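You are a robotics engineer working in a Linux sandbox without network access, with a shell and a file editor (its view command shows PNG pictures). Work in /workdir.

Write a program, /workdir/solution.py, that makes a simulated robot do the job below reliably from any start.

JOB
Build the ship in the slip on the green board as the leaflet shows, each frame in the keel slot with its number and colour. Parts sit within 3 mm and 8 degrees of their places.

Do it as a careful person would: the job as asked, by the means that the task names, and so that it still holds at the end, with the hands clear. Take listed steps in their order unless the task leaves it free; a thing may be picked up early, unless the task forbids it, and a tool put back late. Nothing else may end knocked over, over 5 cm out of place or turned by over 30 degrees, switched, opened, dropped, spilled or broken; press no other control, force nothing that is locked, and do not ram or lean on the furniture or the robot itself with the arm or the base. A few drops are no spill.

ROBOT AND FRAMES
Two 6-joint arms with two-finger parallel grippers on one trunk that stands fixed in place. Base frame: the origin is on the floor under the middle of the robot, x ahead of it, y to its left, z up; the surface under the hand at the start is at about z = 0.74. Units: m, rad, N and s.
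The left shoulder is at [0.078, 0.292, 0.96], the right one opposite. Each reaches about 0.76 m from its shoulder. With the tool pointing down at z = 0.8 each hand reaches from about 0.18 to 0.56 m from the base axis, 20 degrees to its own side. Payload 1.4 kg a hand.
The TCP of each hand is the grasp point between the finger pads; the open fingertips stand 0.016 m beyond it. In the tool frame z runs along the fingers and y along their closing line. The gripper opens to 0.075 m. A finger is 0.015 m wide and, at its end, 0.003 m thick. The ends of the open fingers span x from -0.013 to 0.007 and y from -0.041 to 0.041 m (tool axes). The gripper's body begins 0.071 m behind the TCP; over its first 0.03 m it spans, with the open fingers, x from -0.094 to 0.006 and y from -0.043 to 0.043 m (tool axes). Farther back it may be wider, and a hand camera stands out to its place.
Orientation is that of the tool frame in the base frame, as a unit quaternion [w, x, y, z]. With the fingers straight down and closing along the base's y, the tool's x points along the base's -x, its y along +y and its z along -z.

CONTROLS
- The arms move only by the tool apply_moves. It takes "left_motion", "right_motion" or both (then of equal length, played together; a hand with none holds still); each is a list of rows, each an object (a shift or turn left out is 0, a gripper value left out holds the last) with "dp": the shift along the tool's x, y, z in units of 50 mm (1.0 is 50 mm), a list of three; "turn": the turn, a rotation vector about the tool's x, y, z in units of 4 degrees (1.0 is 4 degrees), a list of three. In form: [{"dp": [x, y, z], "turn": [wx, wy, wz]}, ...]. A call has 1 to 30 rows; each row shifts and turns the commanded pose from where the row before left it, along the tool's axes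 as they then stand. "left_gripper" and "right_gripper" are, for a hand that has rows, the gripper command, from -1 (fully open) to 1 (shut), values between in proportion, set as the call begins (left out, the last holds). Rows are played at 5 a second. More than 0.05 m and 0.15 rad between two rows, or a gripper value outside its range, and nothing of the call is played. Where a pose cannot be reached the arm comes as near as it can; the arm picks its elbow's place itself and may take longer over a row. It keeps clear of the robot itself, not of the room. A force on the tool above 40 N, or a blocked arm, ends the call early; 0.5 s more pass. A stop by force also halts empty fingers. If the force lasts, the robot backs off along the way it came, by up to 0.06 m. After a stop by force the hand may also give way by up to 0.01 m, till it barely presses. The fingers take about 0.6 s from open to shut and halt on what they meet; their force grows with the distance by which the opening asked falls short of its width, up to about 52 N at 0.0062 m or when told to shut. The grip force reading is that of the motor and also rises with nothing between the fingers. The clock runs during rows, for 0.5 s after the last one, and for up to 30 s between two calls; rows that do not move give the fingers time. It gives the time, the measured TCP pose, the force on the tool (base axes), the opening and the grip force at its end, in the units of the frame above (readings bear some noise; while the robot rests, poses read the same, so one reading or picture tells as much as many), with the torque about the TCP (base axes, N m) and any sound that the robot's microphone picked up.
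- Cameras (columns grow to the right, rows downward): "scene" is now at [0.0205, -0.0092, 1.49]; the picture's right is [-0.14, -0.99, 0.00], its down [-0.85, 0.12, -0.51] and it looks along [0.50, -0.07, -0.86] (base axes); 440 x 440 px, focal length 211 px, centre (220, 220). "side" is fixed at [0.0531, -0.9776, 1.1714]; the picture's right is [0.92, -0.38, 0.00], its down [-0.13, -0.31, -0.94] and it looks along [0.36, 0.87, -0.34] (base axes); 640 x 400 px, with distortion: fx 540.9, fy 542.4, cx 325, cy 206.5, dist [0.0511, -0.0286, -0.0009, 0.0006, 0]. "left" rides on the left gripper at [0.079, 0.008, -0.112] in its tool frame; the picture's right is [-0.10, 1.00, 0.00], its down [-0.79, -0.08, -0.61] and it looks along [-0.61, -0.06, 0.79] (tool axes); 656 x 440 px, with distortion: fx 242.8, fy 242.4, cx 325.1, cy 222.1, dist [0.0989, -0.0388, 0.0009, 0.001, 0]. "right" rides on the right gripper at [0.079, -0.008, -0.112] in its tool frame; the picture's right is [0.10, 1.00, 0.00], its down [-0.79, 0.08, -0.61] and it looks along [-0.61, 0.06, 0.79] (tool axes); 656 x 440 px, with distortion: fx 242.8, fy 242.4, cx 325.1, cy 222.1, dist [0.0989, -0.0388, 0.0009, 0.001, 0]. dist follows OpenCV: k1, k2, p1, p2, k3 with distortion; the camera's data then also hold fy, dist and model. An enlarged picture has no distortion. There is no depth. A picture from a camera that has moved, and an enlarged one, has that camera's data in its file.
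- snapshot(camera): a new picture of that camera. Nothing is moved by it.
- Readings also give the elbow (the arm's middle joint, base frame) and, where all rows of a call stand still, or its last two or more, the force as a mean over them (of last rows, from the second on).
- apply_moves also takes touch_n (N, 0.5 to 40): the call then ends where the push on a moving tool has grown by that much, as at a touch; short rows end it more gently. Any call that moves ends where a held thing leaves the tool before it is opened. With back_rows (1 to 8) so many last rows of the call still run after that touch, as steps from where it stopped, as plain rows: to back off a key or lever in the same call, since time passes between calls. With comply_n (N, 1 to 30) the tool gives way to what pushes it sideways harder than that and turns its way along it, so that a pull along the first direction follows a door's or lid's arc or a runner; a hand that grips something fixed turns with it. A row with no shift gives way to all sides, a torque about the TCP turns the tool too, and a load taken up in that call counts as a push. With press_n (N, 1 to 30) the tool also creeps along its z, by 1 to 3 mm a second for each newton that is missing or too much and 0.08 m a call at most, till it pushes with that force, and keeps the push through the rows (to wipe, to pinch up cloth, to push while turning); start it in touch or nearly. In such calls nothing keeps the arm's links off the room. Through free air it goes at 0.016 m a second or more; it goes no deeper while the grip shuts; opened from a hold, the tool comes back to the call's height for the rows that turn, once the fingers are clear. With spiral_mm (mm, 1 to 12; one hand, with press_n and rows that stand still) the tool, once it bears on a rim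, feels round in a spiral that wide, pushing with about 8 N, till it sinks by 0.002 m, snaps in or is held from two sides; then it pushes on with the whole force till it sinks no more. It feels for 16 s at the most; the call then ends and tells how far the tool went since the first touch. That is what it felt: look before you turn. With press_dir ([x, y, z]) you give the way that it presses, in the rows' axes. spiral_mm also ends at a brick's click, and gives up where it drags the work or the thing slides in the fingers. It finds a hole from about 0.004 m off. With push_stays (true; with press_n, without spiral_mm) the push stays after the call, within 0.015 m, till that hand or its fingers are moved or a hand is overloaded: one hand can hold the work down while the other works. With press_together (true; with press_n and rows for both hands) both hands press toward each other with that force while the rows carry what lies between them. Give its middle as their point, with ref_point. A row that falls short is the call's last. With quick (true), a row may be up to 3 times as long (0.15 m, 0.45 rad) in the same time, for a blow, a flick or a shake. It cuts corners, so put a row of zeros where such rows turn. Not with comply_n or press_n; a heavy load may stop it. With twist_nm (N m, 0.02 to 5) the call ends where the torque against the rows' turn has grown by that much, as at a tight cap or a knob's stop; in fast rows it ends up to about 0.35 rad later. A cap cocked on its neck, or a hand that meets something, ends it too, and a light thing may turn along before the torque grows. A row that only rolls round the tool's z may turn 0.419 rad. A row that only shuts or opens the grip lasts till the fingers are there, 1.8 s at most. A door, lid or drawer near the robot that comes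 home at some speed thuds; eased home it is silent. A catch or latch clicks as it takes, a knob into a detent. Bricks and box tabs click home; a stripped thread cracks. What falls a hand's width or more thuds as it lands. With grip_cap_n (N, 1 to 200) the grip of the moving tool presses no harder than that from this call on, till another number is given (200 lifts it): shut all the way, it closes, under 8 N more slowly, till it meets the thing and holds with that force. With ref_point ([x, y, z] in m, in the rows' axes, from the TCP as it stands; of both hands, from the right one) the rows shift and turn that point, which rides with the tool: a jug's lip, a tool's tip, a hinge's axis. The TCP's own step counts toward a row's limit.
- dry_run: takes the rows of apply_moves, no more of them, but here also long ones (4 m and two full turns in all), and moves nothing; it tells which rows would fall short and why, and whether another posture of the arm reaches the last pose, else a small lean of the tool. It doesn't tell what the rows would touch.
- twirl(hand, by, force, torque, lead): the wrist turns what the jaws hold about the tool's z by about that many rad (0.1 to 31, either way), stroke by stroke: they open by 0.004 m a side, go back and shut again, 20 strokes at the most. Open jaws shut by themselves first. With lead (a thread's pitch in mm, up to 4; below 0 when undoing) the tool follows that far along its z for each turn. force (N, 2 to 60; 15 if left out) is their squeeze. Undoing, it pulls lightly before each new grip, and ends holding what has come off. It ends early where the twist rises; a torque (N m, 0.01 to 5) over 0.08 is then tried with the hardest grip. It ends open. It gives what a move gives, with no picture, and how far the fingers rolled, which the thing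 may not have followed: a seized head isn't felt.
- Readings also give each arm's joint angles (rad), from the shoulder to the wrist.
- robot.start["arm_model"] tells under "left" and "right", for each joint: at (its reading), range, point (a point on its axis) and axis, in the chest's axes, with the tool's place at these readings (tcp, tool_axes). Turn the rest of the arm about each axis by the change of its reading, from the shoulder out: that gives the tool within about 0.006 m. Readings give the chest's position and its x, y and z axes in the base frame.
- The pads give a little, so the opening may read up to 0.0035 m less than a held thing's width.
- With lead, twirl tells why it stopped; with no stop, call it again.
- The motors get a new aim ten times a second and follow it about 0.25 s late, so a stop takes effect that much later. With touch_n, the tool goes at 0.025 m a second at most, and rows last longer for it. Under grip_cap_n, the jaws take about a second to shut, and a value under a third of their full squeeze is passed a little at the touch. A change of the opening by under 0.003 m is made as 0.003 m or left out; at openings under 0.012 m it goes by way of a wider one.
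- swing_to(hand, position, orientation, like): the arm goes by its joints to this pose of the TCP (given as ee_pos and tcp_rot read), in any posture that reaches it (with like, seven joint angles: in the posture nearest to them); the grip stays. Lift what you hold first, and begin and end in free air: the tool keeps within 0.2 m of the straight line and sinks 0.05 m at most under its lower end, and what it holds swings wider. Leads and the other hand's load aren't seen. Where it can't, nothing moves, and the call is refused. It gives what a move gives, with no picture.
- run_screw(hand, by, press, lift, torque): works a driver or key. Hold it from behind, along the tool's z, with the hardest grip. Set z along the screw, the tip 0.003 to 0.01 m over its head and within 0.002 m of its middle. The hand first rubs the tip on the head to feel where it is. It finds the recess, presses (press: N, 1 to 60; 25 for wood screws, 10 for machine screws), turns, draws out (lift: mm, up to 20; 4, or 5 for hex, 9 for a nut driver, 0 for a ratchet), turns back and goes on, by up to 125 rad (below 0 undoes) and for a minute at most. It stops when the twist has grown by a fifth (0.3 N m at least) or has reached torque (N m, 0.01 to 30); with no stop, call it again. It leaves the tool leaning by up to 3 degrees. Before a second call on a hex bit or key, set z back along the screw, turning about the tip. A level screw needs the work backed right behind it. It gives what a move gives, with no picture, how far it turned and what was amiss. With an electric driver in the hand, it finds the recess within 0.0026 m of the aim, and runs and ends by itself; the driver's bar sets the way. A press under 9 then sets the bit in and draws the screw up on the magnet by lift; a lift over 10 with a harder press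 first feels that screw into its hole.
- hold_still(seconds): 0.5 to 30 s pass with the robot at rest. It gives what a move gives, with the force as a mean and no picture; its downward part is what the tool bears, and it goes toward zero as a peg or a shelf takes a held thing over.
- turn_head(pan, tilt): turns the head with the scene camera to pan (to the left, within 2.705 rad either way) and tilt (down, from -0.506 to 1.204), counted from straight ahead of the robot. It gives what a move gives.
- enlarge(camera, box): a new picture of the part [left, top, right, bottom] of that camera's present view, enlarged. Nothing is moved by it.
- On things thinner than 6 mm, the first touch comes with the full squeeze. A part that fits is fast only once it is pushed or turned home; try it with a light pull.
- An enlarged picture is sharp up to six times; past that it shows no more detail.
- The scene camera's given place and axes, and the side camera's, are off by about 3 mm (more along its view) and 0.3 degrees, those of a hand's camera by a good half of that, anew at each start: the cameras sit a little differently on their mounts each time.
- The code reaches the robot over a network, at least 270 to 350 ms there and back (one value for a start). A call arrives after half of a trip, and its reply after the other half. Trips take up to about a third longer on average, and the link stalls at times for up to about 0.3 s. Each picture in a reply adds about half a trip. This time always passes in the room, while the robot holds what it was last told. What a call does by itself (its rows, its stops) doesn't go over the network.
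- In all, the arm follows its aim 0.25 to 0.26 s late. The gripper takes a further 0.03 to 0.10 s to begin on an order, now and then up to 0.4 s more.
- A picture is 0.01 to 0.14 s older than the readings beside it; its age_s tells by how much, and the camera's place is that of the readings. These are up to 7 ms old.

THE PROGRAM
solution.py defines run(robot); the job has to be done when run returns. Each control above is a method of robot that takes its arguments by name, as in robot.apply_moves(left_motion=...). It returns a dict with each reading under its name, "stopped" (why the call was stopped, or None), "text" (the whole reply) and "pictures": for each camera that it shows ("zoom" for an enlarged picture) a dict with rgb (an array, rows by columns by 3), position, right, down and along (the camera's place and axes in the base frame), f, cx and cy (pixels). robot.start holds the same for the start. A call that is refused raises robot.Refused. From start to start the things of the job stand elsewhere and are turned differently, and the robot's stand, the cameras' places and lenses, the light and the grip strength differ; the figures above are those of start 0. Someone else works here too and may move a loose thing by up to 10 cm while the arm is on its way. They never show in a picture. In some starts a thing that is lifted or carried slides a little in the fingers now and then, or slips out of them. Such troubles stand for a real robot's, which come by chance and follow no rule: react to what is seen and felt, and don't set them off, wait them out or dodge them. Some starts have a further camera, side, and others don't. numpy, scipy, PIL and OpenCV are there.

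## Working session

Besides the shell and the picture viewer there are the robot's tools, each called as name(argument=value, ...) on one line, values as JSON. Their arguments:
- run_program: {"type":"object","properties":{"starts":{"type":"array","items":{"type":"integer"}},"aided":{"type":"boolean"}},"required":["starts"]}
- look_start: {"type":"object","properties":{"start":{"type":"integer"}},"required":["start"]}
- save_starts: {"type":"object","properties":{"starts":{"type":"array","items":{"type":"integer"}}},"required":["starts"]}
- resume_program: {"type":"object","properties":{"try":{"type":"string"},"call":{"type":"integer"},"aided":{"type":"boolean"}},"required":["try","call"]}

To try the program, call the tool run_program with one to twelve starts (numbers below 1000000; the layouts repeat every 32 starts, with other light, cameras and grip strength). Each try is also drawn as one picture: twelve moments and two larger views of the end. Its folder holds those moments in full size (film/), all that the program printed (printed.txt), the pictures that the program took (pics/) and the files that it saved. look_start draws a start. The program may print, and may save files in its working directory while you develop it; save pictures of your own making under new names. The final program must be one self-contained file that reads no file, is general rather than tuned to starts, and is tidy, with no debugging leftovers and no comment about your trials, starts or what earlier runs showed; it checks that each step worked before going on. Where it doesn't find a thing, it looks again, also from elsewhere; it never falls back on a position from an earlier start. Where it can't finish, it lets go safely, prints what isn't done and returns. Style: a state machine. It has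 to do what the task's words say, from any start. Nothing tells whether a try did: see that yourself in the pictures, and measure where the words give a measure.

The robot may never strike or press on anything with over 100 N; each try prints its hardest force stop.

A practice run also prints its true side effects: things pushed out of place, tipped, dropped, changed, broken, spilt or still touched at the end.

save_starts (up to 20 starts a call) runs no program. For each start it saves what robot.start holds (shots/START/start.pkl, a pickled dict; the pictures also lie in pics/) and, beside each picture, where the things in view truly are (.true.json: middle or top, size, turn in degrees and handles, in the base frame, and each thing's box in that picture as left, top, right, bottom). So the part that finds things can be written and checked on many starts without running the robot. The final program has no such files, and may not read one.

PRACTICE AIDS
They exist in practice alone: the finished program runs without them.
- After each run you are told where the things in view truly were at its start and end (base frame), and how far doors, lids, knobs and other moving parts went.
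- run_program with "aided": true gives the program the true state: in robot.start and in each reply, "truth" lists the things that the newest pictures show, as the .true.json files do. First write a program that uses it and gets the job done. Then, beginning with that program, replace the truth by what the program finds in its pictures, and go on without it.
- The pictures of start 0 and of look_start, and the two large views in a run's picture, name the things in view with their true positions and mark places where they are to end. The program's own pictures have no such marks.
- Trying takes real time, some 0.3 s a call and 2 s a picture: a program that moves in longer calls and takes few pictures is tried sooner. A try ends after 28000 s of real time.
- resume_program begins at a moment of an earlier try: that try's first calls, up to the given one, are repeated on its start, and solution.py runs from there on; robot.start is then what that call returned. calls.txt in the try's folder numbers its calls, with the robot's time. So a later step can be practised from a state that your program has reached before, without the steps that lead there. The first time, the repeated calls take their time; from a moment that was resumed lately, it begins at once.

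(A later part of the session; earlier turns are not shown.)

View /workdir/v/o.png

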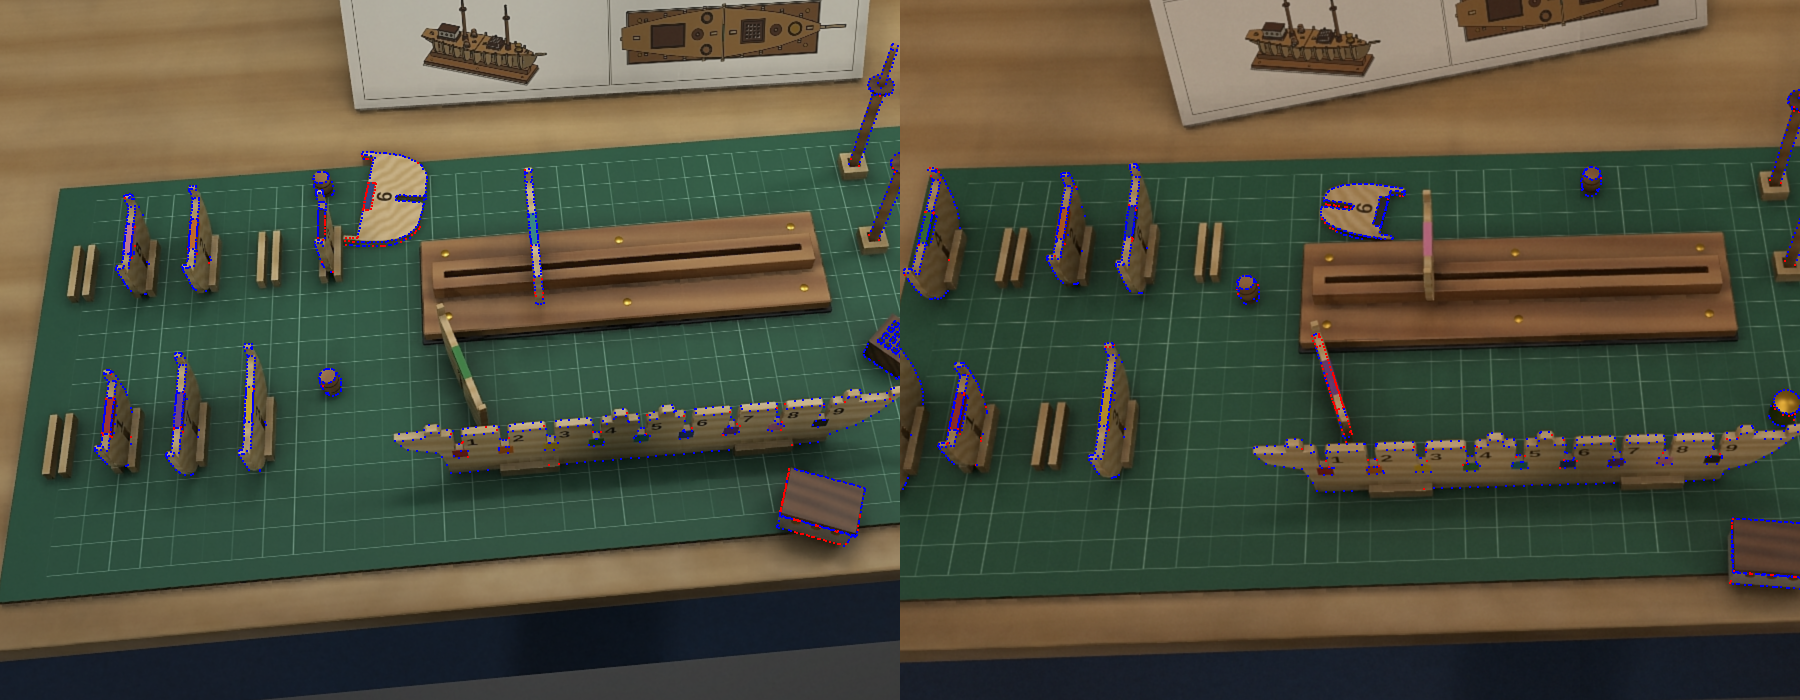

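run_program(starts=[2,3,5,7,8,9,10,11,12,13,14,15], aided=true)

```text
start 2: the program ran to its end; ended at 1323 s after 591 calls; force stops 0; side effects: none; picture: runs/030_start2/film.png
truly, at the start (base frame, m): plywood keel middle [0.38, -0.096, 0.783], turned -90.0 degrees; number one frame middle [0.42, 0.269, 0.773], turned -90.0 degrees; number two frame middle [0.56, 0.223, 0.773], turned -90.0 degrees; number three frame middle [0.42, 0.177, 0.773], turned -90.0 degrees; number four frame middle [0.56, 0.315, 0.773], turned -90.0 degrees; number five frame middle [0.42, 0.315, 0.773], turned -90.0 degrees; number six frame middle [0.56, 0.177, 0.773], turned -90.0 degrees; number seven frame middle [0.42, 0.223, 0.773], turned -90.0 degrees; number eight frame middle [0.56, 0.269, 0.773], turned -90.0 degrees; number nine frame middle [0.56, 0.131, 0.773], turned -90.0 degrees; aft deck middle [0.612, -0.388, 0.755], turned -88.0 degrees; fore deck middle [0.422, -0.369, 0.755], turned -16.0 degrees; white deckhouse middle [0.429, -0.138, 0.759], turned -124.0 degrees; cargo grating middle [0.429, -0.266, 0.755], turned -62.0 degrees; brass capstan middle [0.398, -0.501, 0.756], turned -179.0 degrees; water cask middle [0.631, -0.152, 0.755], turned 68.0 degrees
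truly, at the end (base frame, m): plywood keel middle [0.52, -0.101, 0.797], turned -90.0 degrees; number one frame middle [0.52, 0.035, 0.803], turned -90.0 degrees; number two frame middle [0.52, 0.005, 0.803], turned -90.0 degrees; number three frame middle [0.52, -0.025, 0.803], turned -90.0 degrees; number four frame middle [0.52, -0.055, 0.803], turned -90.0 degrees; number five frame middle [0.52, -0.085, 0.803], turned -90.0 degrees; number six frame middle [0.52, -0.115, 0.803], turned -90.0 degrees; number seven frame middle [0.52, -0.145, 0.803], turned -90.0 degrees; number eight frame middle [0.52, -0.175, 0.803], turned -91.0 degrees; number nine frame middle [0.52, -0.205, 0.803], turned -90.0 degrees; aft deck middle [0.52, -0.006, 0.831], turned -90.0 degrees; fore deck middle [0.52, -0.162, 0.831], turned -90.0 degrees; white deckhouse middle [0.52, 0.0, 0.839], turned -90.0 degrees; cargo grating middle [0.52, -0.132, 0.835], turned -90.0 degrees; brass capstan middle [0.398, -0.501, 0.756], turned -179.0 degrees; water cask middle [0.545, -0.06, 0.835], turned 168.0 degrees
choose: no grip brings the near cask to its place
choose: no grip brings the near cask to its place
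choose: no grip brings the near cask to its place
choose: no grip brings the near cask to its place
choose: no grip brings the near cask to its place
Not done: near cask, capstan, aft mast, fore mast

start 3: the program ran to its end; ended at 1464 s after 669 calls; force stops 0; side effects: none; picture: runs/030_start3/film.png
truly, at the start (base frame, m): plywood keel middle [0.38, -0.096, 0.783], turned -90.0 degrees; number one frame middle [0.42, 0.269, 0.773], turned -90.0 degrees; number two frame middle [0.56, 0.223, 0.773], turned -90.0 degrees; number three frame middle [0.42, 0.177, 0.773], turned -90.0 degrees; number four frame middle [0.56, 0.315, 0.773], turned -90.0 degrees; number five frame middle [0.42, 0.315, 0.773], turned -90.0 degrees; number six frame middle [0.56, 0.177, 0.773], turned -90.0 degrees; number seven frame middle [0.42, 0.223, 0.773], turned -90.0 degrees; number eight frame middle [0.56, 0.269, 0.773], turned -90.0 degrees; number nine frame middle [0.56, 0.131, 0.773], turned -90.0 degrees; aft deck middle [0.611, -0.4, 0.755], turned 81.0 degrees; fore deck middle [0.48, -0.398, 0.755], turned -90.0 degrees; white deckhouse middle [0.416, -0.23, 0.759], turned 94.0 degrees; cargo grating middle [0.406, -0.406, 0.755], turned 29.0 degrees; brass capstan middle [0.526, -0.505, 0.756], turned 159.0 degrees; water cask middle [0.454, -0.296, 0.755], turned -151.0 degrees
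truly, at the end (base frame, m): plywood keel middle [0.52, -0.102, 0.797], turned -90.0 degrees; number one frame middle [0.52, 0.034, 0.803], turned -90.0 degrees; number two frame middle [0.52, 0.004, 0.803], turned -90.0 degrees; number three frame middle [0.52, -0.026, 0.803], turned -90.0 degrees; number four frame middle [0.52, -0.056, 0.803], turned -90.0 degrees; number five frame middle [0.52, -0.086, 0.803], turned -90.0 degrees; number six frame middle [0.52, -0.116, 0.803], turned -90.0 degrees; number seven frame middle [0.52, -0.146, 0.803], turned -90.0 degrees; number eight frame middle [0.52, -0.175, 0.803], turned -90.0 degrees; number nine frame middle [0.52, -0.205, 0.803], turned -90.0 degrees; aft deck middle [0.521, -0.006, 0.831], turned -90.0 degrees; fore deck middle [0.52, -0.162, 0.831], turned -90.0 degrees; white deckhouse middle [0.52, 0.0, 0.839], turned 90.0 degrees; cargo grating middle [0.52, -0.132, 0.835], turned 0.0 degrees; brass capstan middle [0.52, -0.198, 0.836], turned 55.0 degrees; water cask middle [0.546, -0.059, 0.835], turned -129.0 degrees
The ship is built.

start 5: the program ran to its end; ended at 1518 s after 647 calls; force stops 0; side effects: none; picture: runs/030_start5/film.png
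truly, at the start (base frame, m): plywood keel middle [0.33, -0.146, 0.783], turned -90.0 degrees; number one frame middle [0.37, 0.219, 0.773], turned -90.0 degrees; number two frame middle [0.51, 0.173, 0.773], turned -90.0 degrees; number three frame middle [0.37, 0.127, 0.773], turned -90.0 degrees; number four frame middle [0.51, 0.265, 0.773], turned -90.0 degrees; number five frame middle [0.37, 0.265, 0.773], turned -90.0 degrees; number six frame middle [0.51, 0.127, 0.773], turned -90.0 degrees; number seven frame middle [0.37, 0.173, 0.773], turned -90.0 degrees; number eight frame middle [0.51, 0.219, 0.773], turned -90.0 degrees; number nine frame middle [0.51, 0.081, 0.773], turned -90.0 degrees; aft deck middle [0.596, -0.482, 0.755], turned 51.0 degrees; fore deck middle [0.453, -0.472, 0.755], turned 89.0 degrees; white deckhouse middle [0.284, -0.239, 0.759], turned -32.0 degrees; cargo grating middle [0.277, -0.541, 0.755], turned -154.0 degrees; brass capstan middle [0.428, -0.326, 0.756], turned -176.0 degrees; water cask middle [0.578, 0.069, 0.755], turned -146.0 degrees
truly, at the end (base frame, m): plywood keel middle [0.47, -0.152, 0.797], turned -90.0 degrees; number one frame middle [0.47, -0.016, 0.803], turned -90.0 degrees; number two frame middle [0.47, -0.046, 0.803], turned -90.0 degrees; number three frame middle [0.47, -0.076, 0.803], turned -90.0 degrees; number four frame middle [0.47, -0.106, 0.803], turned -90.0 degrees; number five frame middle [0.47, -0.136, 0.803], turned -90.0 degrees; number six frame middle [0.47, -0.166, 0.803], turned -90.0 degrees; number seven frame middle [0.47, -0.196, 0.803], turned -90.0 degrees; number eight frame middle [0.47, -0.226, 0.803], turned -90.0 degrees; number nine frame middle [0.47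, -0.256, 0.803], turned -90.0 degrees; aft deck middle [0.47, -0.057, 0.831], turned -90.0 degrees; fore deck middle [0.47, -0.212, 0.831], turned -90.0 degrees; white deckhouse middle [0.47, -0.05, 0.839], turned -90.0 degrees; cargo grating middle [0.47, -0.182, 0.835], turned 0.0 degrees; brass capstan middle [0.47, -0.248, 0.836], turned 0.0 degrees; water cask middle [0.445, -0.11, 0.835], turned -137.0 degrees
The ship is built.

start 7: the program ran to its end; ended at 1481 s after 671 calls; force stops 0; side effects: none; picture: runs/030_start7/film.png
truly, at the start (base frame, m): plywood keel middle [0.23, -0.096, 0.783], turned -90.0 degrees; number one frame middle [0.27, 0.269, 0.773], turned -90.0 degrees; number two frame middle [0.41, 0.223, 0.773], turned -90.0 degrees; number three frame middle [0.27, 0.177, 0.773], turned -90.0 degrees; number four frame middle [0.41, 0.315, 0.773], turned -90.0 degrees; number five frame middle [0.27, 0.315, 0.773], turned -90.0 degrees; number six frame middle [0.41, 0.177, 0.773], turned -90.0 degrees; number seven frame middle [0.27, 0.223, 0.773], turned -90.0 degrees; number eight frame middle [0.41, 0.269, 0.773], turned -90.0 degrees; number nine frame middle [0.41, 0.131, 0.773], turned -90.0 degrees; aft deck middle [0.469, -0.395, 0.755], turned 144.0 degrees; fore deck middle [0.33, -0.398, 0.755], turned -90.0 degrees; white deckhouse middle [0.167, -0.471, 0.759], turned -155.0 degrees; cargo grating middle [0.333, -0.272, 0.755], turned -97.0 degrees; brass capstan middle [0.418, -0.268, 0.756], turned -173.0 degrees; water cask middle [0.315, 0.118, 0.755], turned -32.0 degrees
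truly, at the end (base frame, m): plywood keel middle [0.37, -0.101, 0.797], turned -90.0 degrees; number one frame middle [0.37, 0.034, 0.803], turned -90.0 degrees; number two frame middle [0.37, 0.004, 0.803], turned -90.0 degrees; number three frame middle [0.37, -0.026, 0.803], turned -90.0 degrees; number four frame middle [0.37, -0.056, 0.803], turned -90.0 degrees; number five frame middle [0.37, -0.085, 0.803], turned -90.0 degrees; number six frame middle [0.37, -0.116, 0.803], turned -90.0 degrees; number seven frame middle [0.37, -0.146, 0.803], turned -90.0 degrees; number eight frame middle [0.37, -0.176, 0.803], turned -90.0 degrees; number nine frame middle [0.37, -0.205, 0.803], turned -90.0 degrees; aft deck middle [0.37, -0.007, 0.831], turned -90.0 degrees; fore deck middle [0.37, -0.161, 0.831], turned -90.0 degrees; white deckhouse middle [0.37, 0.0, 0.839], turned -90.0 degrees; cargo grating middle [0.37, -0.131, 0.835], turned -90.0 degrees; brass capstan middle [0.369, -0.197, 0.836], turned -41.0 degrees; water cask middle [0.345, -0.06, 0.835], turned -76.0 degrees
carry: the right arm was stopped: stopped in row 6 (right hand): the held thing left the tool; the commanded pose is now the measured one
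The ship is built.

start 8: the program ran to its end; ended at 1477 s after 639 calls; force stops 0; side effects: none; picture: runs/030_start8/film.png
truly, at the start (base frame, m): plywood keel middle [0.28, -0.146, 0.783], turned -90.0 degrees; number one frame middle [0.32, 0.219, 0.773], turned -90.0 degrees; number two frame middle [0.46, 0.173, 0.773], turned -90.0 degrees; number three frame middle [0.32, 0.127, 0.773], turned -90.0 degrees; number four frame middle [0.46, 0.265, 0.773], turned -90.0 degrees; number five frame middle [0.32, 0.265, 0.773], turned -90.0 degrees; number six frame middle [0.46, 0.127, 0.773], turned -90.0 degrees; number seven frame middle [0.32, 0.173, 0.773], turned -90.0 degrees; number eight frame middle [0.46, 0.219, 0.773], turned -90.0 degrees; number nine frame middle [0.46, 0.081, 0.773], turned -90.0 degrees; aft deck middle [0.492, -0.524, 0.755], turned -105.0 degrees; fore deck middle [0.362, -0.477, 0.755], turned 94.0 degrees; white deckhouse middle [0.217, -0.298, 0.759], turned -151.0 degrees; cargo grating middle [0.24, -0.442, 0.755], turned 149.0 degrees; brass capstan middle [0.232, -0.577, 0.751], turned 91.0 degrees; water cask middle [0.558, 0.125, 0.75], turned 121.0 degrees
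truly, at the end (base frame, m): plywood keel middle [0.42, -0.152, 0.797], turned -90.0 degrees; number one frame middle [0.42, -0.016, 0.803], turned -90.0 degrees; number two frame middle [0.42, -0.046, 0.803], turned -90.0 degrees; number three frame middle [0.42, -0.076, 0.803], turned -90.0 degrees; number four frame middle [0.42, -0.106, 0.803], turned -90.0 degrees; number five frame middle [0.42, -0.136, 0.803], turned -90.0 degrees; number six frame middle [0.42, -0.166, 0.803], turned -90.0 degrees; number seven frame middle [0.42, -0.196, 0.803], turned -90.0 degrees; number eight frame middle [0.42, -0.226, 0.803], turned -90.0 degrees; number nine frame middle [0.42, -0.256, 0.803], turned -89.0 degrees; aft deck middle [0.421, -0.057, 0.831], turned -90.0 degrees; fore deck middle [0.42, -0.213, 0.831], turned -90.0 degrees; white deckhouse middle [0.421, -0.051, 0.839], turned 90.0 degrees; cargo grating middle [0.42, -0.183, 0.835], turned 90.0 degrees; brass capstan middle [0.232, -0.577, 0.751], turned 91.0 degrees; water cask middle [0.558, 0.125, 0.75], turned 121.0 degrees
check: the deckhouse sits 3.6 mm and 0.3 degrees off
Not done: far cask, near cask, capstan, aft mast, fore mast

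start 9: the program ran to its end; ended at 1506 s after 641 calls; force stops 0; side effects: none; picture: runs/030_start9/film.png
truly, at the start (base frame, m): plywood keel middle [0.28, -0.196, 0.783], turned -90.0 degrees; number one frame middle [0.32, 0.169, 0.773], turned -90.0 degrees; number two frame middle [0.46, 0.123, 0.773], turned -90.0 degrees; number three frame middle [0.32, 0.077, 0.773], turned -90.0 degrees; number four frame middle [0.46, 0.215, 0.773], turned -90.0 degrees; number five frame middle [0.32, 0.215, 0.773], turned -90.0 degrees; number six frame middle [0.46, 0.077, 0.773], turned -90.0 degrees; number seven frame middle [0.32, 0.123, 0.773], turned -90.0 degrees; number eight frame middle [0.46, 0.169, 0.773], turned -90.0 degrees; number nine frame middle [0.46, 0.031, 0.773], turned -90.0 degrees; aft deck middle [0.507, -0.592, 0.755], turned 41.0 degrees; fore deck middle [0.348, -0.561, 0.755], turned 82.0 degrees; white deckhouse middle [0.218, -0.203, 0.759], turned -70.0 degrees; cargo grating middle [0.345, -0.391, 0.755], turned 173.0 degrees; brass capstan middle [0.227, -0.535, 0.756], turned 148.0 degrees; water cask middle [0.25, -0.34, 0.755], turned -69.0 degrees
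truly, at the end (base frame, m): plywood keel middle [0.42, -0.202, 0.797], turned -90.0 degrees; number one frame middle [0.42, -0.066, 0.803], turned -90.0 degrees; number two frame middle [0.42, -0.096, 0.803], turned -90.0 degrees; number three frame middle [0.42, -0.126, 0.803], turned -90.0 degrees; number four frame middle [0.42, -0.156, 0.803], turned -90.0 degrees; number five frame middle [0.42, -0.186, 0.803], turned -90.0 degrees; number six frame middle [0.421, -0.216, 0.803], turned -90.0 degrees; number seven frame middle [0.42, -0.246, 0.803], turned -90.0 degrees; number eight frame middle [0.42, -0.276, 0.803], turned -92.0 degrees; number nine frame middle [0.42, -0.306, 0.803], turned -90.0 degrees; aft deck middle [0.42, -0.107, 0.831], turned -90.0 degrees; fore deck middle [0.42, -0.262, 0.831], turned -90.0 degrees; white deckhouse middle [0.42, -0.1, 0.839], turned -90.0 degrees; cargo grating middle [0.42, -0.232, 0.835], turned -90.0 degrees; brass capstan middle [0.42, -0.298, 0.836], turned -70.0 degrees; water cask middle [0.445, -0.16, 0.835], turned -140.0 degrees
The ship is built.

start 10: the program ran to its end; ended at 1368 s after 627 calls; force stops 0; side effects: none; picture: runs/030_start10/film.png
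truly, at the start (base frame, m): plywood keel middle [0.33, 0.004, 0.783], turned -90.0 degrees; number one frame middle [0.37, 0.369, 0.773], turned -90.0 degrees; number two frame middle [0.51, 0.323, 0.773], turned -90.0 degrees; number three frame middle [0.37, 0.277, 0.773], turned -90.0 degrees; number four frame middle [0.51, 0.415, 0.773], turned -90.0 degrees; number five frame middle [0.37, 0.415, 0.773], turned -90.0 degrees; number six frame middle [0.51, 0.277, 0.773], turned -90.0 degrees; number seven frame middle [0.37, 0.323, 0.773], turned -90.0 degrees; number eight frame middle [0.51, 0.369, 0.773], turned -90.0 degrees; number nine frame middle [0.51, 0.231, 0.773], turned -90.0 degrees; aft deck middle [0.613, -0.374, 0.754], turned 124.0 degrees; fore deck middle [0.356, -0.412, 0.755], turned 83.0 degrees; white deckhouse middle [0.267, -0.285, 0.759], turned -28.0 degrees; cargo grating middle [0.46, -0.421, 0.754], turned 69.0 degrees; brass capstan middle [0.604, -0.247, 0.751], turned 144.0 degrees; water cask middle [0.372, 0.039, 0.755], turned -178.0 degrees
truly, at the end (base frame, m): plywood keel middle [0.47, -0.002, 0.797], turned -90.0 degrees; number one frame middle [0.47, 0.134, 0.803], turned -90.0 degrees; number two frame middle [0.47, 0.104, 0.803], turned -90.0 degrees; number three frame middle [0.47, 0.074, 0.803], turned -90.0 degrees; number four frame middle [0.47, 0.044, 0.803], turned -90.0 degrees; number five frame middle [0.47, 0.014, 0.803], turned -90.0 degrees; number six frame middle [0.47, -0.015, 0.803], turned -90.0 degrees; number seven frame middle [0.47, -0.046, 0.803], turned -90.0 degrees; number eight frame middle [0.47, -0.076, 0.803], turned -90.0 degrees; number nine frame middle [0.47, -0.106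, 0.803], turned -90.0 degrees; aft deck middle [0.47, 0.094, 0.831], turned -90.0 degrees; fore deck middle [0.47, -0.062, 0.831], turned -90.0 degrees; white deckhouse middle [0.47, 0.101, 0.839], turned 90.0 degrees; cargo grating middle [0.47, -0.032, 0.835], turned 90.0 degrees; brass capstan middle [0.604, -0.247, 0.751], turned 144.0 degrees; water cask middle [0.372, 0.039, 0.755], turned -178.0 degrees
Not done: far cask, near cask, capstan, aft mast, fore mast

start 11: the program ran to its end; ended at 1779 s after 760 calls; force stops 0; side effects: none; picture: runs/030_start11/film.png
truly, at the start (base frame, m): plywood keel middle [0.38, -0.096, 0.783], turned -90.0 degrees; number one frame middle [0.42, 0.269, 0.773], turned -90.0 degrees; number two frame middle [0.56, 0.223, 0.773], turned -90.0 degrees; number three frame middle [0.42, 0.177, 0.773], turned -90.0 degrees; number four frame middle [0.56, 0.315, 0.773], turned -90.0 degrees; number five frame middle [0.42, 0.315, 0.773], turned -90.0 degrees; number six frame middle [0.56, 0.177, 0.773], turned -90.0 degrees; number seven frame middle [0.42, 0.223, 0.773], turned -90.0 degrees; number eight frame middle [0.56, 0.269, 0.773], turned -90.0 degrees; number nine frame middle [0.56, 0.131, 0.773], turned -90.0 degrees; aft deck middle [0.617, -0.437, 0.755], turned 64.0 degrees; fore deck middle [0.48, -0.398, 0.755], turned -90.0 degrees; white deckhouse middle [0.337, -0.35, 0.759], turned -136.0 degrees; cargo grating middle [0.39, -0.453, 0.755], turned -15.0 degrees; brass capstan middle [0.301, -0.468, 0.751], turned -106.0 degrees; water cask middle [0.637, -0.07, 0.755], turned 61.0 degrees
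truly, at the end (base frame, m): plywood keel middle [0.517, -0.1, 0.797], turned -92.0 degrees; number one frame middle [0.521, 0.036, 0.803], turned -92.0 degrees; number two frame middle [0.52, 0.006, 0.803], turned -92.0 degrees; number three frame middle [0.519, -0.024, 0.803], turned -92.0 degrees; number four frame middle [0.518, -0.054, 0.803], turned -92.0 degrees; number five frame middle [0.517, -0.084, 0.803], turned -92.0 degrees; number six frame middle [0.516, -0.114, 0.803], turned -92.0 degrees; number seven frame middle [0.515, -0.144, 0.803], turned -92.0 degrees; number eight frame middle [0.514, -0.174, 0.803], turned -92.0 degrees; number nine frame middle [0.513, -0.204, 0.803], turned -92.0 degrees; aft deck middle [0.519, -0.005, 0.831], turned -92.0 degrees; fore deck middle [0.515, -0.161, 0.831], turned -92.0 degrees; white deckhouse middle [0.52, 0.001, 0.839], turned -91.0 degrees; cargo grating middle [0.516, -0.13, 0.835], turned 178.0 degrees; brass capstan middle [0.514, -0.197, 0.836], turned -125.0 degrees; water cask middle [0.493, -0.058, 0.835], turned 37.0 degrees
The ship is built.

start 12: the program ran to its end; ended at 1584 s after 687 calls; force stops 0; side effects: none; picture: runs/030_start12/film.png
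truly, at the start (base frame, m): plywood keel middle [0.28, -0.146, 0.783], turned -90.0 degrees; number one frame middle [0.32, 0.219, 0.773], turned -90.0 degrees; number two frame middle [0.46, 0.173, 0.773], turned -90.0 degrees; number three frame middle [0.32, 0.127, 0.773], turned -90.0 degrees; number four frame middle [0.46, 0.265, 0.773], turned -90.0 degrees; number five frame middle [0.32, 0.265, 0.773], turned -90.0 degrees; number six frame middle [0.46, 0.127, 0.773], turned -90.0 degrees; number seven frame middle [0.32, 0.173, 0.773], turned -90.0 degrees; number eight frame middle [0.46, 0.219, 0.773], turned -90.0 degrees; number nine frame middle [0.46, 0.081, 0.773], turned -90.0 degrees; aft deck middle [0.479, -0.471, 0.755], turned 5.0 degrees; fore deck middle [0.315, -0.534, 0.755], turned 88.0 degrees; white deckhouse middle [0.316, -0.374, 0.759], turned 149.0 degrees; cargo grating middle [0.207, -0.31, 0.754], turned 69.0 degrees; brass capstan middle [0.428, -0.578, 0.751], turned -134.0 degrees; water cask middle [0.559, -0.128, 0.75], turned -78.0 degrees
truly, at the end (base frame, m): plywood keel middle [0.421, -0.151, 0.797], turned -90.0 degrees; number one frame middle [0.421, -0.015, 0.803], turned -90.0 degrees; number two frame middle [0.421, -0.045, 0.803], turned -90.0 degrees; number three frame middle [0.421, -0.075, 0.803], turned -90.0 degrees; number four frame middle [0.421, -0.105, 0.803], turned -90.0 degrees; number five frame middle [0.421, -0.135, 0.803], turned -90.0 degrees; number six frame middle [0.421, -0.165, 0.803], turned -90.0 degrees; number seven frame middle [0.421, -0.195, 0.803], turned -90.0 degrees; number eight frame middle [0.421, -0.225, 0.803], turned -90.0 degrees; number nine frame middle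 [0.422, -0.255, 0.803], turned -90.0 degrees; aft deck middle [0.421, -0.056, 0.831], turned -90.0 degrees; fore deck middle [0.421, -0.212, 0.831], turned -90.0 degrees; white deckhouse middle [0.421, -0.05, 0.839], turned 90.0 degrees; cargo grating middle [0.421, -0.182, 0.835], turned 90.0 degrees; brass capstan middle [0.421, -0.248, 0.836], turned -44.0 degrees; water cask middle [0.396, -0.11, 0.835], turned -143.0 degrees
The ship is built.

start 13: the program ran to its end; ended at 901 s after 418 calls; force stops 0; side effects: none; picture: runs/030_start13/film.png
truly, at the start (base frame, m): plywood keel middle [0.38, -0.046, 0.783], turned -90.0 degrees; number one frame middle [0.42, 0.319, 0.773], turned -90.0 degrees; number two frame middle [0.56, 0.273, 0.773], turned -90.0 degrees; number three frame middle [0.42, 0.227, 0.773], turned -90.0 degrees; number four frame middle [0.56, 0.365, 0.773], turned -90.0 degrees; number five frame middle [0.42, 0.365, 0.773], turned -90.0 degrees; number six frame middle [0.56, 0.227, 0.773], turned -90.0 degrees; number seven frame middle [0.42, 0.273, 0.773], turned -90.0 degrees; number eight frame middle [0.56, 0.319, 0.773], turned -90.0 degrees; number nine frame middle [0.56, 0.181, 0.773], turned -90.0 degrees; aft deck middle [0.625, -0.375, 0.755], turned 95.0 degrees; fore deck middle [0.48, -0.348, 0.755], turned -90.0 degrees; white deckhouse middle [0.306, -0.427, 0.758], turned -107.0 degrees; cargo grating middle [0.479, -0.48, 0.753], turned 145.0 degrees; brass capstan middle [0.444, -0.161, 0.756], turned 82.0 degrees; water cask middle [0.355, -0.159, 0.755], turned 121.0 degrees
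truly, at the end (base frame, m): plywood keel middle [0.52, -0.05, 0.797], turned -90.0 degrees; number one frame middle [0.52, 0.086, 0.803], turned -90.0 degrees; number two frame middle [0.52, 0.056, 0.803], turned -91.0 degrees; number three frame middle [0.52, 0.026, 0.803], turned -92.0 degrees; number four frame middle [0.52, -0.004, 0.803], turned -91.0 degrees; number five frame middle [0.52, -0.034, 0.803], turned -93.0 degrees; number six frame middle [0.52, -0.064, 0.803], turned -90.0 degrees; number seven frame middle [0.52, -0.094, 0.803], turned -90.0 degrees; number eight frame middle [0.52, -0.125, 0.803], turned -90.0 degrees; number nine frame middle [0.52, -0.155, 0.803], turned -90.0 degrees; aft deck middle [0.403, 0.163, 0.755], turned -180.0 degrees; fore deck middle [0.48, -0.348, 0.755], turned -90.0 degrees; white deckhouse middle [0.306, -0.427, 0.758], turned -107.0 degrees; cargo grating middle [0.479, -0.48, 0.753], turned 145.0 degrees; brass capstan middle [0.444, -0.161, 0.756], turned 82.0 degrees; water cask middle [0.355, -0.159, 0.755], turned 121.0 degrees
line_up: the right camera does not make out the board
carry: the right arm cannot reach that far
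line_up: the right camera does not make out the board
line_up: the right camera does not make out the board
line_up: the right camera does not make out the board
line_up: the right camera does not make out the board
Not done: aft deck, fore deck, deckhouse, grating, far cask, near cask, capstan, aft mast, fore mast

start 14: the program ran to its end; ended at 1525 s after 664 calls; force stops 0; side effects: none; picture: runs/030_start14/film.png
truly, at the start (base frame, m): plywood keel middle [0.38, 0.004, 0.783], turned -90.0 degrees; number one frame middle [0.42, 0.369, 0.773], turned -90.0 degrees; number two frame middle [0.56, 0.323, 0.773], turned -90.0 degrees; number three frame middle [0.42, 0.277, 0.773], turned -90.0 degrees; number four frame middle [0.56, 0.415, 0.773], turned -90.0 degrees; number five frame middle [0.42, 0.415, 0.773], turned -90.0 degrees; number six frame middle [0.56, 0.277, 0.773], turned -90.0 degrees; number seven frame middle [0.42, 0.323, 0.773], turned -90.0 degrees; number eight frame middle [0.56, 0.369, 0.773], turned -90.0 degrees; number nine frame middle [0.56, 0.231, 0.773], turned -90.0 degrees; aft deck middle [0.598, -0.37, 0.755], turned 11.0 degrees; fore deck middle [0.371, -0.406, 0.755], turned 148.0 degrees; white deckhouse middle [0.328, -0.005, 0.759], turned 148.0 degrees; cargo grating middle [0.336, -0.118, 0.755], turned 42.0 degrees; brass capstan middle [0.412, -0.037, 0.756], turned -38.0 degrees; water cask middle [0.505, 0.208, 0.755], turned 86.0 degrees
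truly, at the end (base frame, m): plywood keel middle [0.52, -0.001, 0.797], turned -90.0 degrees; number one frame middle [0.52, 0.135, 0.803], turned -90.0 degrees; number two frame middle [0.52, 0.105, 0.803], turned -90.0 degrees; number three frame middle [0.52, 0.075, 0.803], turned -90.0 degrees; number four frame middle [0.52, 0.045, 0.803], turned -90.0 degrees; number five frame middle [0.52, 0.015, 0.803], turned -90.0 degrees; number six frame middle [0.52, -0.015, 0.803], turned -90.0 degrees; number seven frame middle [0.52, -0.045, 0.803], turned -90.0 degrees; number eight frame middle [0.52, -0.075, 0.803], turned -90.0 degrees; number nine frame middle [0.52, -0.105, 0.803], turned -91.0 degrees; aft deck middle [0.52, 0.094, 0.831], turned -90.0 degrees; fore deck middle [0.52, -0.061, 0.831], turned -90.0 degrees; white deckhouse middle [0.521, 0.101, 0.839], turned -90.0 degrees; cargo grating middle [0.52, -0.031, 0.835], turned -90.0 degrees; brass capstan middle [0.52, -0.097, 0.836], turned -90.0 degrees; water cask middle [0.546, 0.041, 0.835], turned 136.0 degrees
The ship is built.

start 15: the program ran to its end; ended at 1294 s after 571 calls; force stops 0; side effects: none; picture: runs/030_start15/film.png
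truly, at the start (base frame, m): plywood keel middle [0.33, -0.096, 0.783], turned -90.0 degrees; number one frame middle [0.37, 0.269, 0.773], turned -90.0 degrees; number two frame middle [0.51, 0.223, 0.773], turned -90.0 degrees; number three frame middle [0.37, 0.177, 0.773], turned -90.0 degrees; number four frame middle [0.51, 0.315, 0.773], turned -90.0 degrees; number five frame middle [0.37, 0.315, 0.773], turned -90.0 degrees; number six frame middle [0.51, 0.177, 0.773], turned -90.0 degrees; number seven frame middle [0.37, 0.223, 0.773], turned -90.0 degrees; number eight frame middle [0.51, 0.269, 0.773], turned -90.0 degrees; number nine frame middle [0.51, 0.131, 0.773], turned -90.0 degrees; aft deck middle [0.581, -0.418, 0.755], turned -45.0 degrees; fore deck middle [0.408, -0.49, 0.755], turned 93.0 degrees; white deckhouse middle [0.329, -0.409, 0.759], turned -103.0 degrees; cargo grating middle [0.256, -0.274, 0.754], turned -18.0 degrees; brass capstan middle [0.283, -0.501, 0.756], turned -52.0 degrees; water cask middle [0.38, 0.005, 0.755], turned 177.0 degrees
truly, at the end (base frame, m): plywood keel middle [0.47, -0.102, 0.797], turned -90.0 degrees; number one frame middle [0.47, 0.034, 0.803], turned -90.0 degrees; number two frame middle [0.47, 0.004, 0.803], turned -90.0 degrees; number three frame middle [0.47, -0.026, 0.803], turned -90.0 degrees; number four frame middle [0.47, -0.055, 0.803], turned -90.0 degrees; number five frame middle [0.47, -0.086, 0.803], turned -90.0 degrees; number six frame middle [0.47, -0.116, 0.803], turned -90.0 degrees; number seven frame middle [0.47, -0.146, 0.803], turned -90.0 degrees; number eight frame middle [0.47, -0.176, 0.803], turned -89.0 degrees; number nine frame middle [0.47,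 -0.205, 0.803], turned -90.0 degrees; aft deck middle [0.47, -0.007, 0.831], turned -90.0 degrees; fore deck middle [0.47, -0.162, 0.831], turned -90.0 degrees; white deckhouse middle [0.471, 0.0, 0.839], turned -90.0 degrees; cargo grating middle [0.47, -0.132, 0.835], turned -180.0 degrees; brass capstan middle [0.47, -0.198, 0.836], turned 25.0 degrees; water cask middle [0.445, -0.06, 0.835], turned -168.0 degrees
The ship is built.
```

```bash
cd /workdir; cp -r src v/src_030; ./sm.py 030; for d in runs/030_*; do echo $d $(grep "real=" $d/log.txt | tail -1); done
```

```text
030_start2 t=1320 !missing ['near cask 0.90']  far_cask@20R~:31 keel@40R:4227 f1@88L:3221 f2@113L:3221 f3@138L:4284 f4@170L:3291 f5@208L:4251 f6@235L:6554 f7@270L:2251 f8@295L~:321 f8@319R:2228 f9@346R:3221 aft_deck@372R: <seek@375> <survey@375> !missing ['near cask 1.00']  aft_deck@383R:4221 fore_deck@416R:591 deckhouse@472R:421 grating@496R:721 far_cask@525R:34 !('no grip brings the near cask to its place')  !('no grip brings the near cask to its place')  !('no grip brings the near cask to its place') 
030_start3 t=1458 keel@22R:5224 f1@70L:3224 f2@97L:4224 f3@124L:2224 f4@149L:4291 f5@181L:4291 f6@214L:4524 f7@243L:5281 f8@274L~:421 f8@299R:3224 f9@327R:4221 aft_deck@353R~:51 aft_deck@387R:4988 fore_deck@443R:3924 deckhouse@499R:421 grating@522R:327 far_cask@549R:421 near_cask@573R:221 capstan@596R:31 aft_mast@620R:421 fore_mast@644R:421
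030_start5 t=1512 keel@20R:5521 f1@68L:5281 f2@100L:6291 f3@146R:3224 f4@172L:4284 f5@204L:3291 f6@245R:4221 f7@270R:3221 f8@297L~:321 f8@322R:4221 f9@349R:4221 aft_deck@375R~:41 aft_deck@402R:3281 fore_deck@441R:4521 deckhouse@479R:421 grating@504R:351 far_cask@528R:31 near_cask@550R:31 capstan@573R:41 aft_mast@595R:421 fore_mast@618R:481
030_start7 t=1475 !missing ['deckhouse 0.00']  capstan@22R~:41 keel@45R:3224 f1@84L:3228 f2@113L:3221 f3@138L:4221 f4@163L:3291 f5@197L:4221 f6@222L:4281 f7@253L~:321 f7@274L:4254 f8@303L:3551 f9@334R:3221 aft_deck@359R:2224 fore_deck@392R: !STOP stopped in row 6 (right hand): the held thing left the tool; the   !('the right arm was stopped: stopped in row 6 (right hand): the held t  <seek@404> <survey@404> !missing ['deckhouse 0.00']  fore_deck@414R:484 deckhouse@486R:421 grating@513R:251 far_cask@536R:41 near_cask@559R:221 capstan@580R:41 aft_mast@602R:421 fore_mast@625R:421 <seek@648> <survey@648> fore_mast@658R:1
030_start8 t=1473 keel@20R:3227 f1@66L:5281 f2@98L:4281 f3@128R:4281 f4@159L:4291 f5@196L~:381 f5@222R:3298 f6@265R:4221 f7@292R:3228 f8@322L~:321 f8@346R:3221 f9@371R:4291 aft_deck@403R:3227 fore_deck@439R:3221 deckhouse@471R~:21 deckhouse@491R~:421 !('the deckhouse sits 3.6 mm and 0.3 degrees off')  deckhouse@517R~:1 grating@529R~:421 far_cask@552R~: <seek@558> <survey@558> !missing ['far cask 0.00']  far_cask@570R~: <seek@576> <survey@576> !missing ['far cask 0.75']  far_cask@587R~: <seek@590> <survey@590> !missing ['far cask 0.00']  far_cask@602R~: <seek@608> <survey@608> !missing ['far cask 0.70']  far_cask@625R~: <seek@631> <survey@631> !missing ['far cask 0.00'] 
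030_start9 t=1500 keel@22R:3221 f1@61L:4221 f2@87L:4284 f3@120R:2298 f4@193L:4224 f5@220L~:321 f5@243R:3228 f6@271R:3221 f7@295R:2221 f8@318R:3251 f9@343R:3281 aft_deck@370R~:31 aft_deck@394R:4227 fore_deck@432R:4581 deckhouse@476R:321 grating@497R:421 far_cask@520R:21 near_cask@539R:41 capstan@560R:41 aft_mast@582R:321 fore_mast@605R:591
030_start10 t=1364 !missing ['aft deck 1.07', 'fore deck 1.14']  keel@22L:3221 f1@52L:3221 f2@77L:3221 f3@103L:3221 f4@128L:3221 f5@154L:3221 f6@179L:2221 f7@202L:4221 f8@227L:4221 f9@254L:4591 aft_deck@329R:4581 fore_deck@407R:4921 deckhouse@509R:421 grating@537R:421 far_cask@562R: <seek@565> <survey@565> far_cask@575R: <seek@578> <survey@578> far_cask@588R: <seek@591> <survey@591> far_cask@601R: <seek@604> <survey@604> far_cask@614R: <seek@617> <survey@617>
030_start11 t=1772 !missing ['near cask 1.10']  keel@20R:4557 f1@75L:4224 f2@105L:3221 f3@130L:4291 f4@167L:5521 f5@196L:4591 f6@248L:4224 f7@276L:459697 f8@363L~:421 f8@390R:2221 f9@414R:4228 aft_deck@446R~:51 aft_deck@476R:4921 fore_deck@521R:499 deckhouse@582R:221 grating@603R:491 far_cask@645R:31 near_cask@668R:321 capstan@691R:41 aft_mast@712R:421 fore_mast@735R:421
030_start12 t=1578 keel@22R:3224 f1@65L:4224 f2@93L:5221 f3@121R:2221 f4@146L:3251 f5@173L~:421 f5@197R:4298 f6@281R:2251 f7@307R:3221 f8@331L~:321 f8@355R:4298 f9@408R:2221 aft_deck@431R:491 fore_deck@470R:4221 deckhouse@506R:321 grating@527R~:41 grating@548R~:221 far_cask@569R~:421 near_cask@592R~:31 capstan@613R~:41 aft_mast@636R~:381 fore_mast@661R~:451
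030_start13 t=893 !missing ['deckhouse 1.07']  keel@22R:6258 f1@79L:3224 f2@106L:4221 f3@133L:3221 f4@158L:2281 f5@185L:4294 f6@220L:3294 f7@255L:4254 f8@284L:3291 f9@317L:4527 aft_deck@349R:1 !('the right camera does not make out the board') 1 !('the right arm cannot reach that far')  !('the right camera does not make out the board') 1 !('the right camera does not make out the board') 211
030_start14 t=1518 !missing ['fore deck 1.15', 'near cask 1.08']  near_cask@23L~:31 keel@45L:4228 f1@86L:4221 f2@111L:3221 f3@136L:4251 f4@163L:4221 f5@189L:3221 f6@214L:3221 f7@239L:4251 f8@266L:4584 f9@300L:2291 aft_deck@343R~:31 aft_deck@372R:4888 fore_deck@457R:3251 deckhouse@491R:451 grating@519R:551 far_cask@549R:421 near_cask@573R:251 capstan@597R:31 aft_mast@617R:321 fore_mast@639R:421
030_start15 t=1288 keel@22R:3224 f1@62L:4224 f2@90L:4221 f3@116L:5291 f4@157L:4221 f5@182L:4224 f6@209L:4294 f7@246L:3587 f8@279L:2224 f9@305R:3221 aft_deck@329R:5221 fore_deck@364R:3881 deckhouse@410R:321 grating@431R:321 far_cask@455R:31 near_cask@477R:31 capstan@497R:24 aft_mast@519R:421 fore_mast@542R:551
runs/030_start10 [627 t=1364 real=2213 cpu=238] finish far cask
runs/030_start11 [759 t=1772 real=3096 cpu=276] finish fore mast
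runs/030_start12 [686 t=1578 real=2579 cpu=256] finish fore mast
runs/030_start13 [417 t=893 real=1552 cpu=156] finish aft deck
runs/030_start14 [663 t=1518 real=2434 cpu=284] finish fore mast
runs/030_start15 [570 t=1288 real=2099 cpu=203] finish fore mast
runs/030_start2 [590 t=1320 real=2116 cpu=222] finish near cask
runs/030_start3 [668 t=1458 real=2469 cpu=247] finish fore mast
runs/030_start5 [646 t=1512 real=2377 cpu=238] finish fore mast
runs/030_start7 [670 t=1475 real=2345 cpu=265] finish fore mast
runs/030_start8 [639 t=1473 real=2242 cpu=267] finish far cask
runs/030_start9 [640 t=1500 real=2470 cpu=244] finish fore mast
```

```bash
cd /workdir && ./lg 030_start10 | grep -A14 "choose grating" | tail -16 | cut -c1-220; ./lg 030_start10 | grep -A3 "approach far cask" | cut -c1-220; ./lg 030_start8 | grep -A60 "approach far cask" | cut -c1-220 | head -60
```

```text
[561 t=1273 real=2110 cpu=220] choose grating
 plan far cask left cost 7.2 spot [0. 0. 16.5] lean -0 to aft deck [25. -53. 4.]
[562 t=1280 real=2114 cpu=220] approach far cask
 f224 v2 tool[-0.1 -0.4 -0.8][-0. 0.1 -0.2] st 0.80/1125 | cam 0.74/10 [0.3 0.8 0.][0. 0. -0.] | keel 0.78/36 [0.1 -0.3 0.1][0. -0.2 -0.] | aft deck 0.85/111 [-0.1 0.2 -0.3][0.1 0.2 -0.1] | far cask 0.00/0 [-0. 0. 0.][-0
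[565 t=1285 real=2121 cpu=222] seek far cask
[565 t=1285 real=2121 cpu=222] survey far cask
 missing []
[575 t=1291 real=2133 cpu=224] choose far cask
 plan far cask left cost 7.4 spot [0. 0. 16.5] lean -0 to aft deck [25. -53. 4.]
[575 t=1291 real=2133 cpu=224] approach far cask
 f225 v2 tool[-0.2 -0.3 -0.8][-0. 0.1 -0.1] st 0.79/1160 | cam 0.60/6 [0.7 -0.3 0.][0. 0. -0.] | keel 0.83/35 [0.1 -0.3 0.1][0. -0.4 -0.] | aft deck 0.82/116 [-0.3 0. 0.1][-0. -0.1 -0.2] | far cask 0.00/0 [0. -0. 0.][0. 
[578 t=1303 real=2142 cpu=225] seek far cask
[578 t=1303 real=2142 cpu=225] survey far cask
 missing []
[588 t=1310 real=2155 cpu=228] choose far cask
[562 t=1280 real=2114 cpu=220] approach far cask
 f224 v2 tool[-0.1 -0.4 -0.8][-0. 0.1 -0.2] st 0.80/1125 | cam 0.74/10 [0.3 0.8 0.][0. 0. -0.] | keel 0.78/36 [0.1 -0.3 0.1][0. -0.2 -0.] | aft deck 0.85/111 [-0.1 0.2 -0.3][0.1 0.2 -0.1] | far cask 0.00/0 [-0. 0. 0.][-0
[565 t=1285 real=2121 cpu=222] seek far cask
[565 t=1285 real=2121 cpu=222] survey far cask
--
[575 t=1291 real=2133 cpu=224] approach far cask
 f225 v2 tool[-0.2 -0.3 -0.8][-0. 0.1 -0.1] st 0.79/1160 | cam 0.60/6 [0.7 -0.3 0.][0. 0. -0.] | keel 0.83/35 [0.1 -0.3 0.1][0. -0.4 -0.] | aft deck 0.82/116 [-0.3 0. 0.1][-0. -0.1 -0.2] | far cask 0.00/0 [0. -0. 0.][0. 
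[578 t=1303 real=2142 cpu=225] seek far cask
[578 t=1303 real=2142 cpu=225] survey far cask
--
[588 t=1310 real=2156 cpu=228] approach far cask
 f226 v2 tool[0.2 -0.2 -0.6][0.1 -0. -0.1] st 0.82/1137 | cam 0.73/15 [0.3 -0.3 0.][0. 0. -0.1] | keel 0.78/37 [0.1 -0.3 0.][0. -0.1 -0.] | aft deck 0.85/105 [-0.1 0.2 -0.1][0. -0. -0.1] | far cask 0.00/0 [0. 0. 0.][0. -
[591 t=1321 real=2163 cpu=229] seek far cask
[591 t=1321 real=2163 cpu=229] survey far cask
--
[601 t=1328 real=2176 cpu=232] approach far cask
 f227 v2 tool[-0.6 -0.4 -0.3][0. -0. -0.1] st 0.78/1140 | cam 0.60/7 [0.2 -0.2 0.][0. 0. -0.1] | keel 0.78/36 [0. -0.1 -0.1][0. -0. -0.] | aft deck 0.86/113 [-0. 0.1 -0.][0.1 0. -0.1] | far cask 0.00/0 [0. 0. 0.][-0. -0.
[604 t=1339 real=2183 cpu=233] seek far cask
[604 t=1339 real=2183 cpu=233] survey far cask
--
[614 t=1346 real=2196 cpu=235] approach far cask
 f228 v2 tool[0.1 -0.3 -0.6][0. 0.2 -0.1] st 0.77/1212 | cam 0.55/6 [0.5 -0.3 0.][0. 0. 0.1] | keel 0.50/35 [0.1 -0.5 -0.3][-0. 0.2 0.] | aft deck 0.83/115 [-0.6 0.4 0.2][0.1 -0.5 -0.2] | far cask 0.00/0 [0. 0. -0.][-0. 
[617 t=1357 real=2203 cpu=236] seek far cask
[617 t=1357 real=2203 cpu=236] survey far cask
[552 t=1261 real=1971 cpu=187] approach far cask
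 f243 v2 tool[-0.2 -0.5 -1.6][-0.4 -0.3 0.1] st 0.78/1722 | far cask 0.74/13 [-0.1 -0.2 -0.][-0. -0. 0.]
[555 t=1266 real=1978 cpu=188] grasp far cask
 f244 v1 tool[0. 0.3 -0.2][0.1 0.1 0.] st 0.96/526 | far cask 0.00/0 [-0. -0. 0.][0. 0. 0.]
[558 t=1278 real=1987 cpu=189] seek far cask
[558 t=1278 real=1987 cpu=189] survey far cask
 missing ['far cask 0.00']
[566 t=1282 real=2009 cpu=200] choose far cask
[566 t=1282 real=2009 cpu=200] comb far cask
 f245 v2 tool[0.2 0.8 -1.2][0.3 0.3 0.3] st 0.68/2662 | cam 0.63/240 [0.5 -0.2 0.][0. 0. -0.1] | keel 0.50/31 [-0.3 -0.8 -0.4][0. -0. -0.1] | aft deck 0.71/78 [-0.1 0.3 0.][-0. -0.3 0.1]
 merit 1.73 [495.4 -206.7 755.1] tilt 1
[570 t=1305 real=2026 cpu=202] choose far cask
 plan far cask right cost 3.3 spot [0. 0. 16.5] lean 7 to aft deck [25. -53. 4.]
[570 t=1305 real=2027 cpu=203] approach far cask
 f246 v2 tool[-0.4 -1. -1.7][-0.3 -0.4 0.2] st 0.79/1553 | far cask 0.75/43 [-1.2 0.5 0.9][1.6 2.5 -0.]
[573 t=1314 real=2036 cpu=204] grasp far cask
 f247 v1 tool[0.8 1.5 0.4][0. 0.1 -0.1] st 0.79/435 | far cask 0.00/0 [-0. 0. 0.][-0. 0. 0.]
[576 t=1326 real=2044 cpu=205] seek far cask
[576 t=1326 real=2044 cpu=205] survey far cask
 missing ['far cask 0.75']
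[584 t=1330 real=2064 cpu=215] choose far cask
[584 t=1330 real=2064 cpu=215] comb far cask
 f248 v2 tool[-0.8 -0.3 -2.2][-0.3 -0.1 -0.1] st 0.83/679 | aft deck 0.75/10 [0.1 0.3 0.2][-0. -0.7 -0.1]
 merit 1.58 [495.3 -206.7 755.1] tilt 1
[587 t=1350 real=2077 cpu=216] choose far cask
 plan far cask right cost 3.3 spot [0. 0. 16.5] lean 7 to aft deck [25. -53. 4.]
[587 t=1350 real=2077 cpu=217] approach far cask
 f249 v2 tool[0.3 0.8 -1.2][-0.2 -0.4 -0.1] st 0.79/1747 | far cask 0.00/0 [-0. 0. -0.][-0. -0. 0.]
[590 t=1354 real=2085 cpu=218] seek far cask
[590 t=1354 real=2085 cpu=218] survey far cask
 missing ['far cask 0.00']
[598 t=1362 real=2109 cpu=230] choose far cask
[598 t=1362 real=2109 cpu=230] comb far cask
 f250 v2 tool[0. 0.5 -0.5][0.2 0.3 0.2] st 0.67/2623 | cam 0.61/233 [0.5 -0.1 0.][0. 0. -0.1] | keel 0.51/29 [-0.3 -0.8 -0.3][0. 0. -0.1] | aft deck 0.70/81 [-0.1 0.3 0.][-0. -0.2 0.1]
 merit 1.77 [495.4 -206.7 755.1] tilt 1
[602 t=1385 real=2126 cpu=232] choose far cask
 plan far cask right cost 3.3 spot [-0. 0. 16.5] lean 7 to aft deck [25. -53. 4.]
[602 t=1385 real=2126 cpu=232] approach far cask
 f251 v2 tool[0.7 0.7 -1.][-0.3 -0.2 -0.1] st 0.79/1736 | far cask 0.72/8 [-0. 0.1 -0.1][-0.3 1.2 -0.]
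[605 t=1395 real=2136 cpu=234] grasp far cask
 f252 v1 tool[-0.4 -0.5 0.3][0.1 0. 0.2] st 0.95/537 | far cask 0.00/0 [0. 0. -0.][0. -0. 0.]
[608 t=1406 real=2145 cpu=235] seek far cask
[608 t=1406 real=2145 cpu=235] survey far cask
 missing ['far cask 0.70']
[616 t=1411 real=2168 cpu=246] choose far cask
[616 t=1411 real=2168 cpu=246] comb far cask
 f253 v2 tool[-0.7 0.5 -1.2][-0.4 -0.1 0.1] st 0.85/582
 merit 0.76 [600. -261.8 800.] tilt 26
[619 t=1431 real=2185 cpu=249] choose far cask
[619 t=1431 real=2185 cpu=249] comb far cask
 f254 v2 tool[-1. 0.7 -0.2][-0.1 -0.5 -0.] st 0.80/1476 | cam 0.80/66 [0.1 -0.3 0.][0. 0. 0.] | keel 0.20/17 [0.1 -0.6 -0.3][0. 0.6 0.]
 merit 0.79 [602.8 -288.9 805.5] tilt 19
[622 t=1439 real=2195 cpu=252] choose far cask
[622 t=1439 real=2195 cpu=252] comb far cask
 f255 v2 tool[-1.6 0.1 -0.2][0.1 0.3 -0.1] st 0.67/2710 | cam 0.64/246 [0.2 0. 0.][0. 0. -0.1] | keel 0.49/26 [-0.3 -0.8 -0.4][0. -0. -0.1] | aft deck 0.72/80 [-0.2 0.3 0.1][-0. -0.1 0.1]
 merit 1.70 [495.5 -206.8 755.1] tilt 1
[625 t=1447 real=2204 cpu=254] choose far cask
 plan far cask right cost 3.3 spot [0. 0. 16.5] lean 7 to aft deck [25. -53. 4.]
[625 t=1447 real=2204 cpu=254] approach far cask
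 f256 v2 tool[0.1 0.5 -0.7][-0.2 -0.1 -0.1] st 0.79/1722 | far cask 0.61/5 [-0.3 0. 0.2][0.6 -0.2 0.]
```

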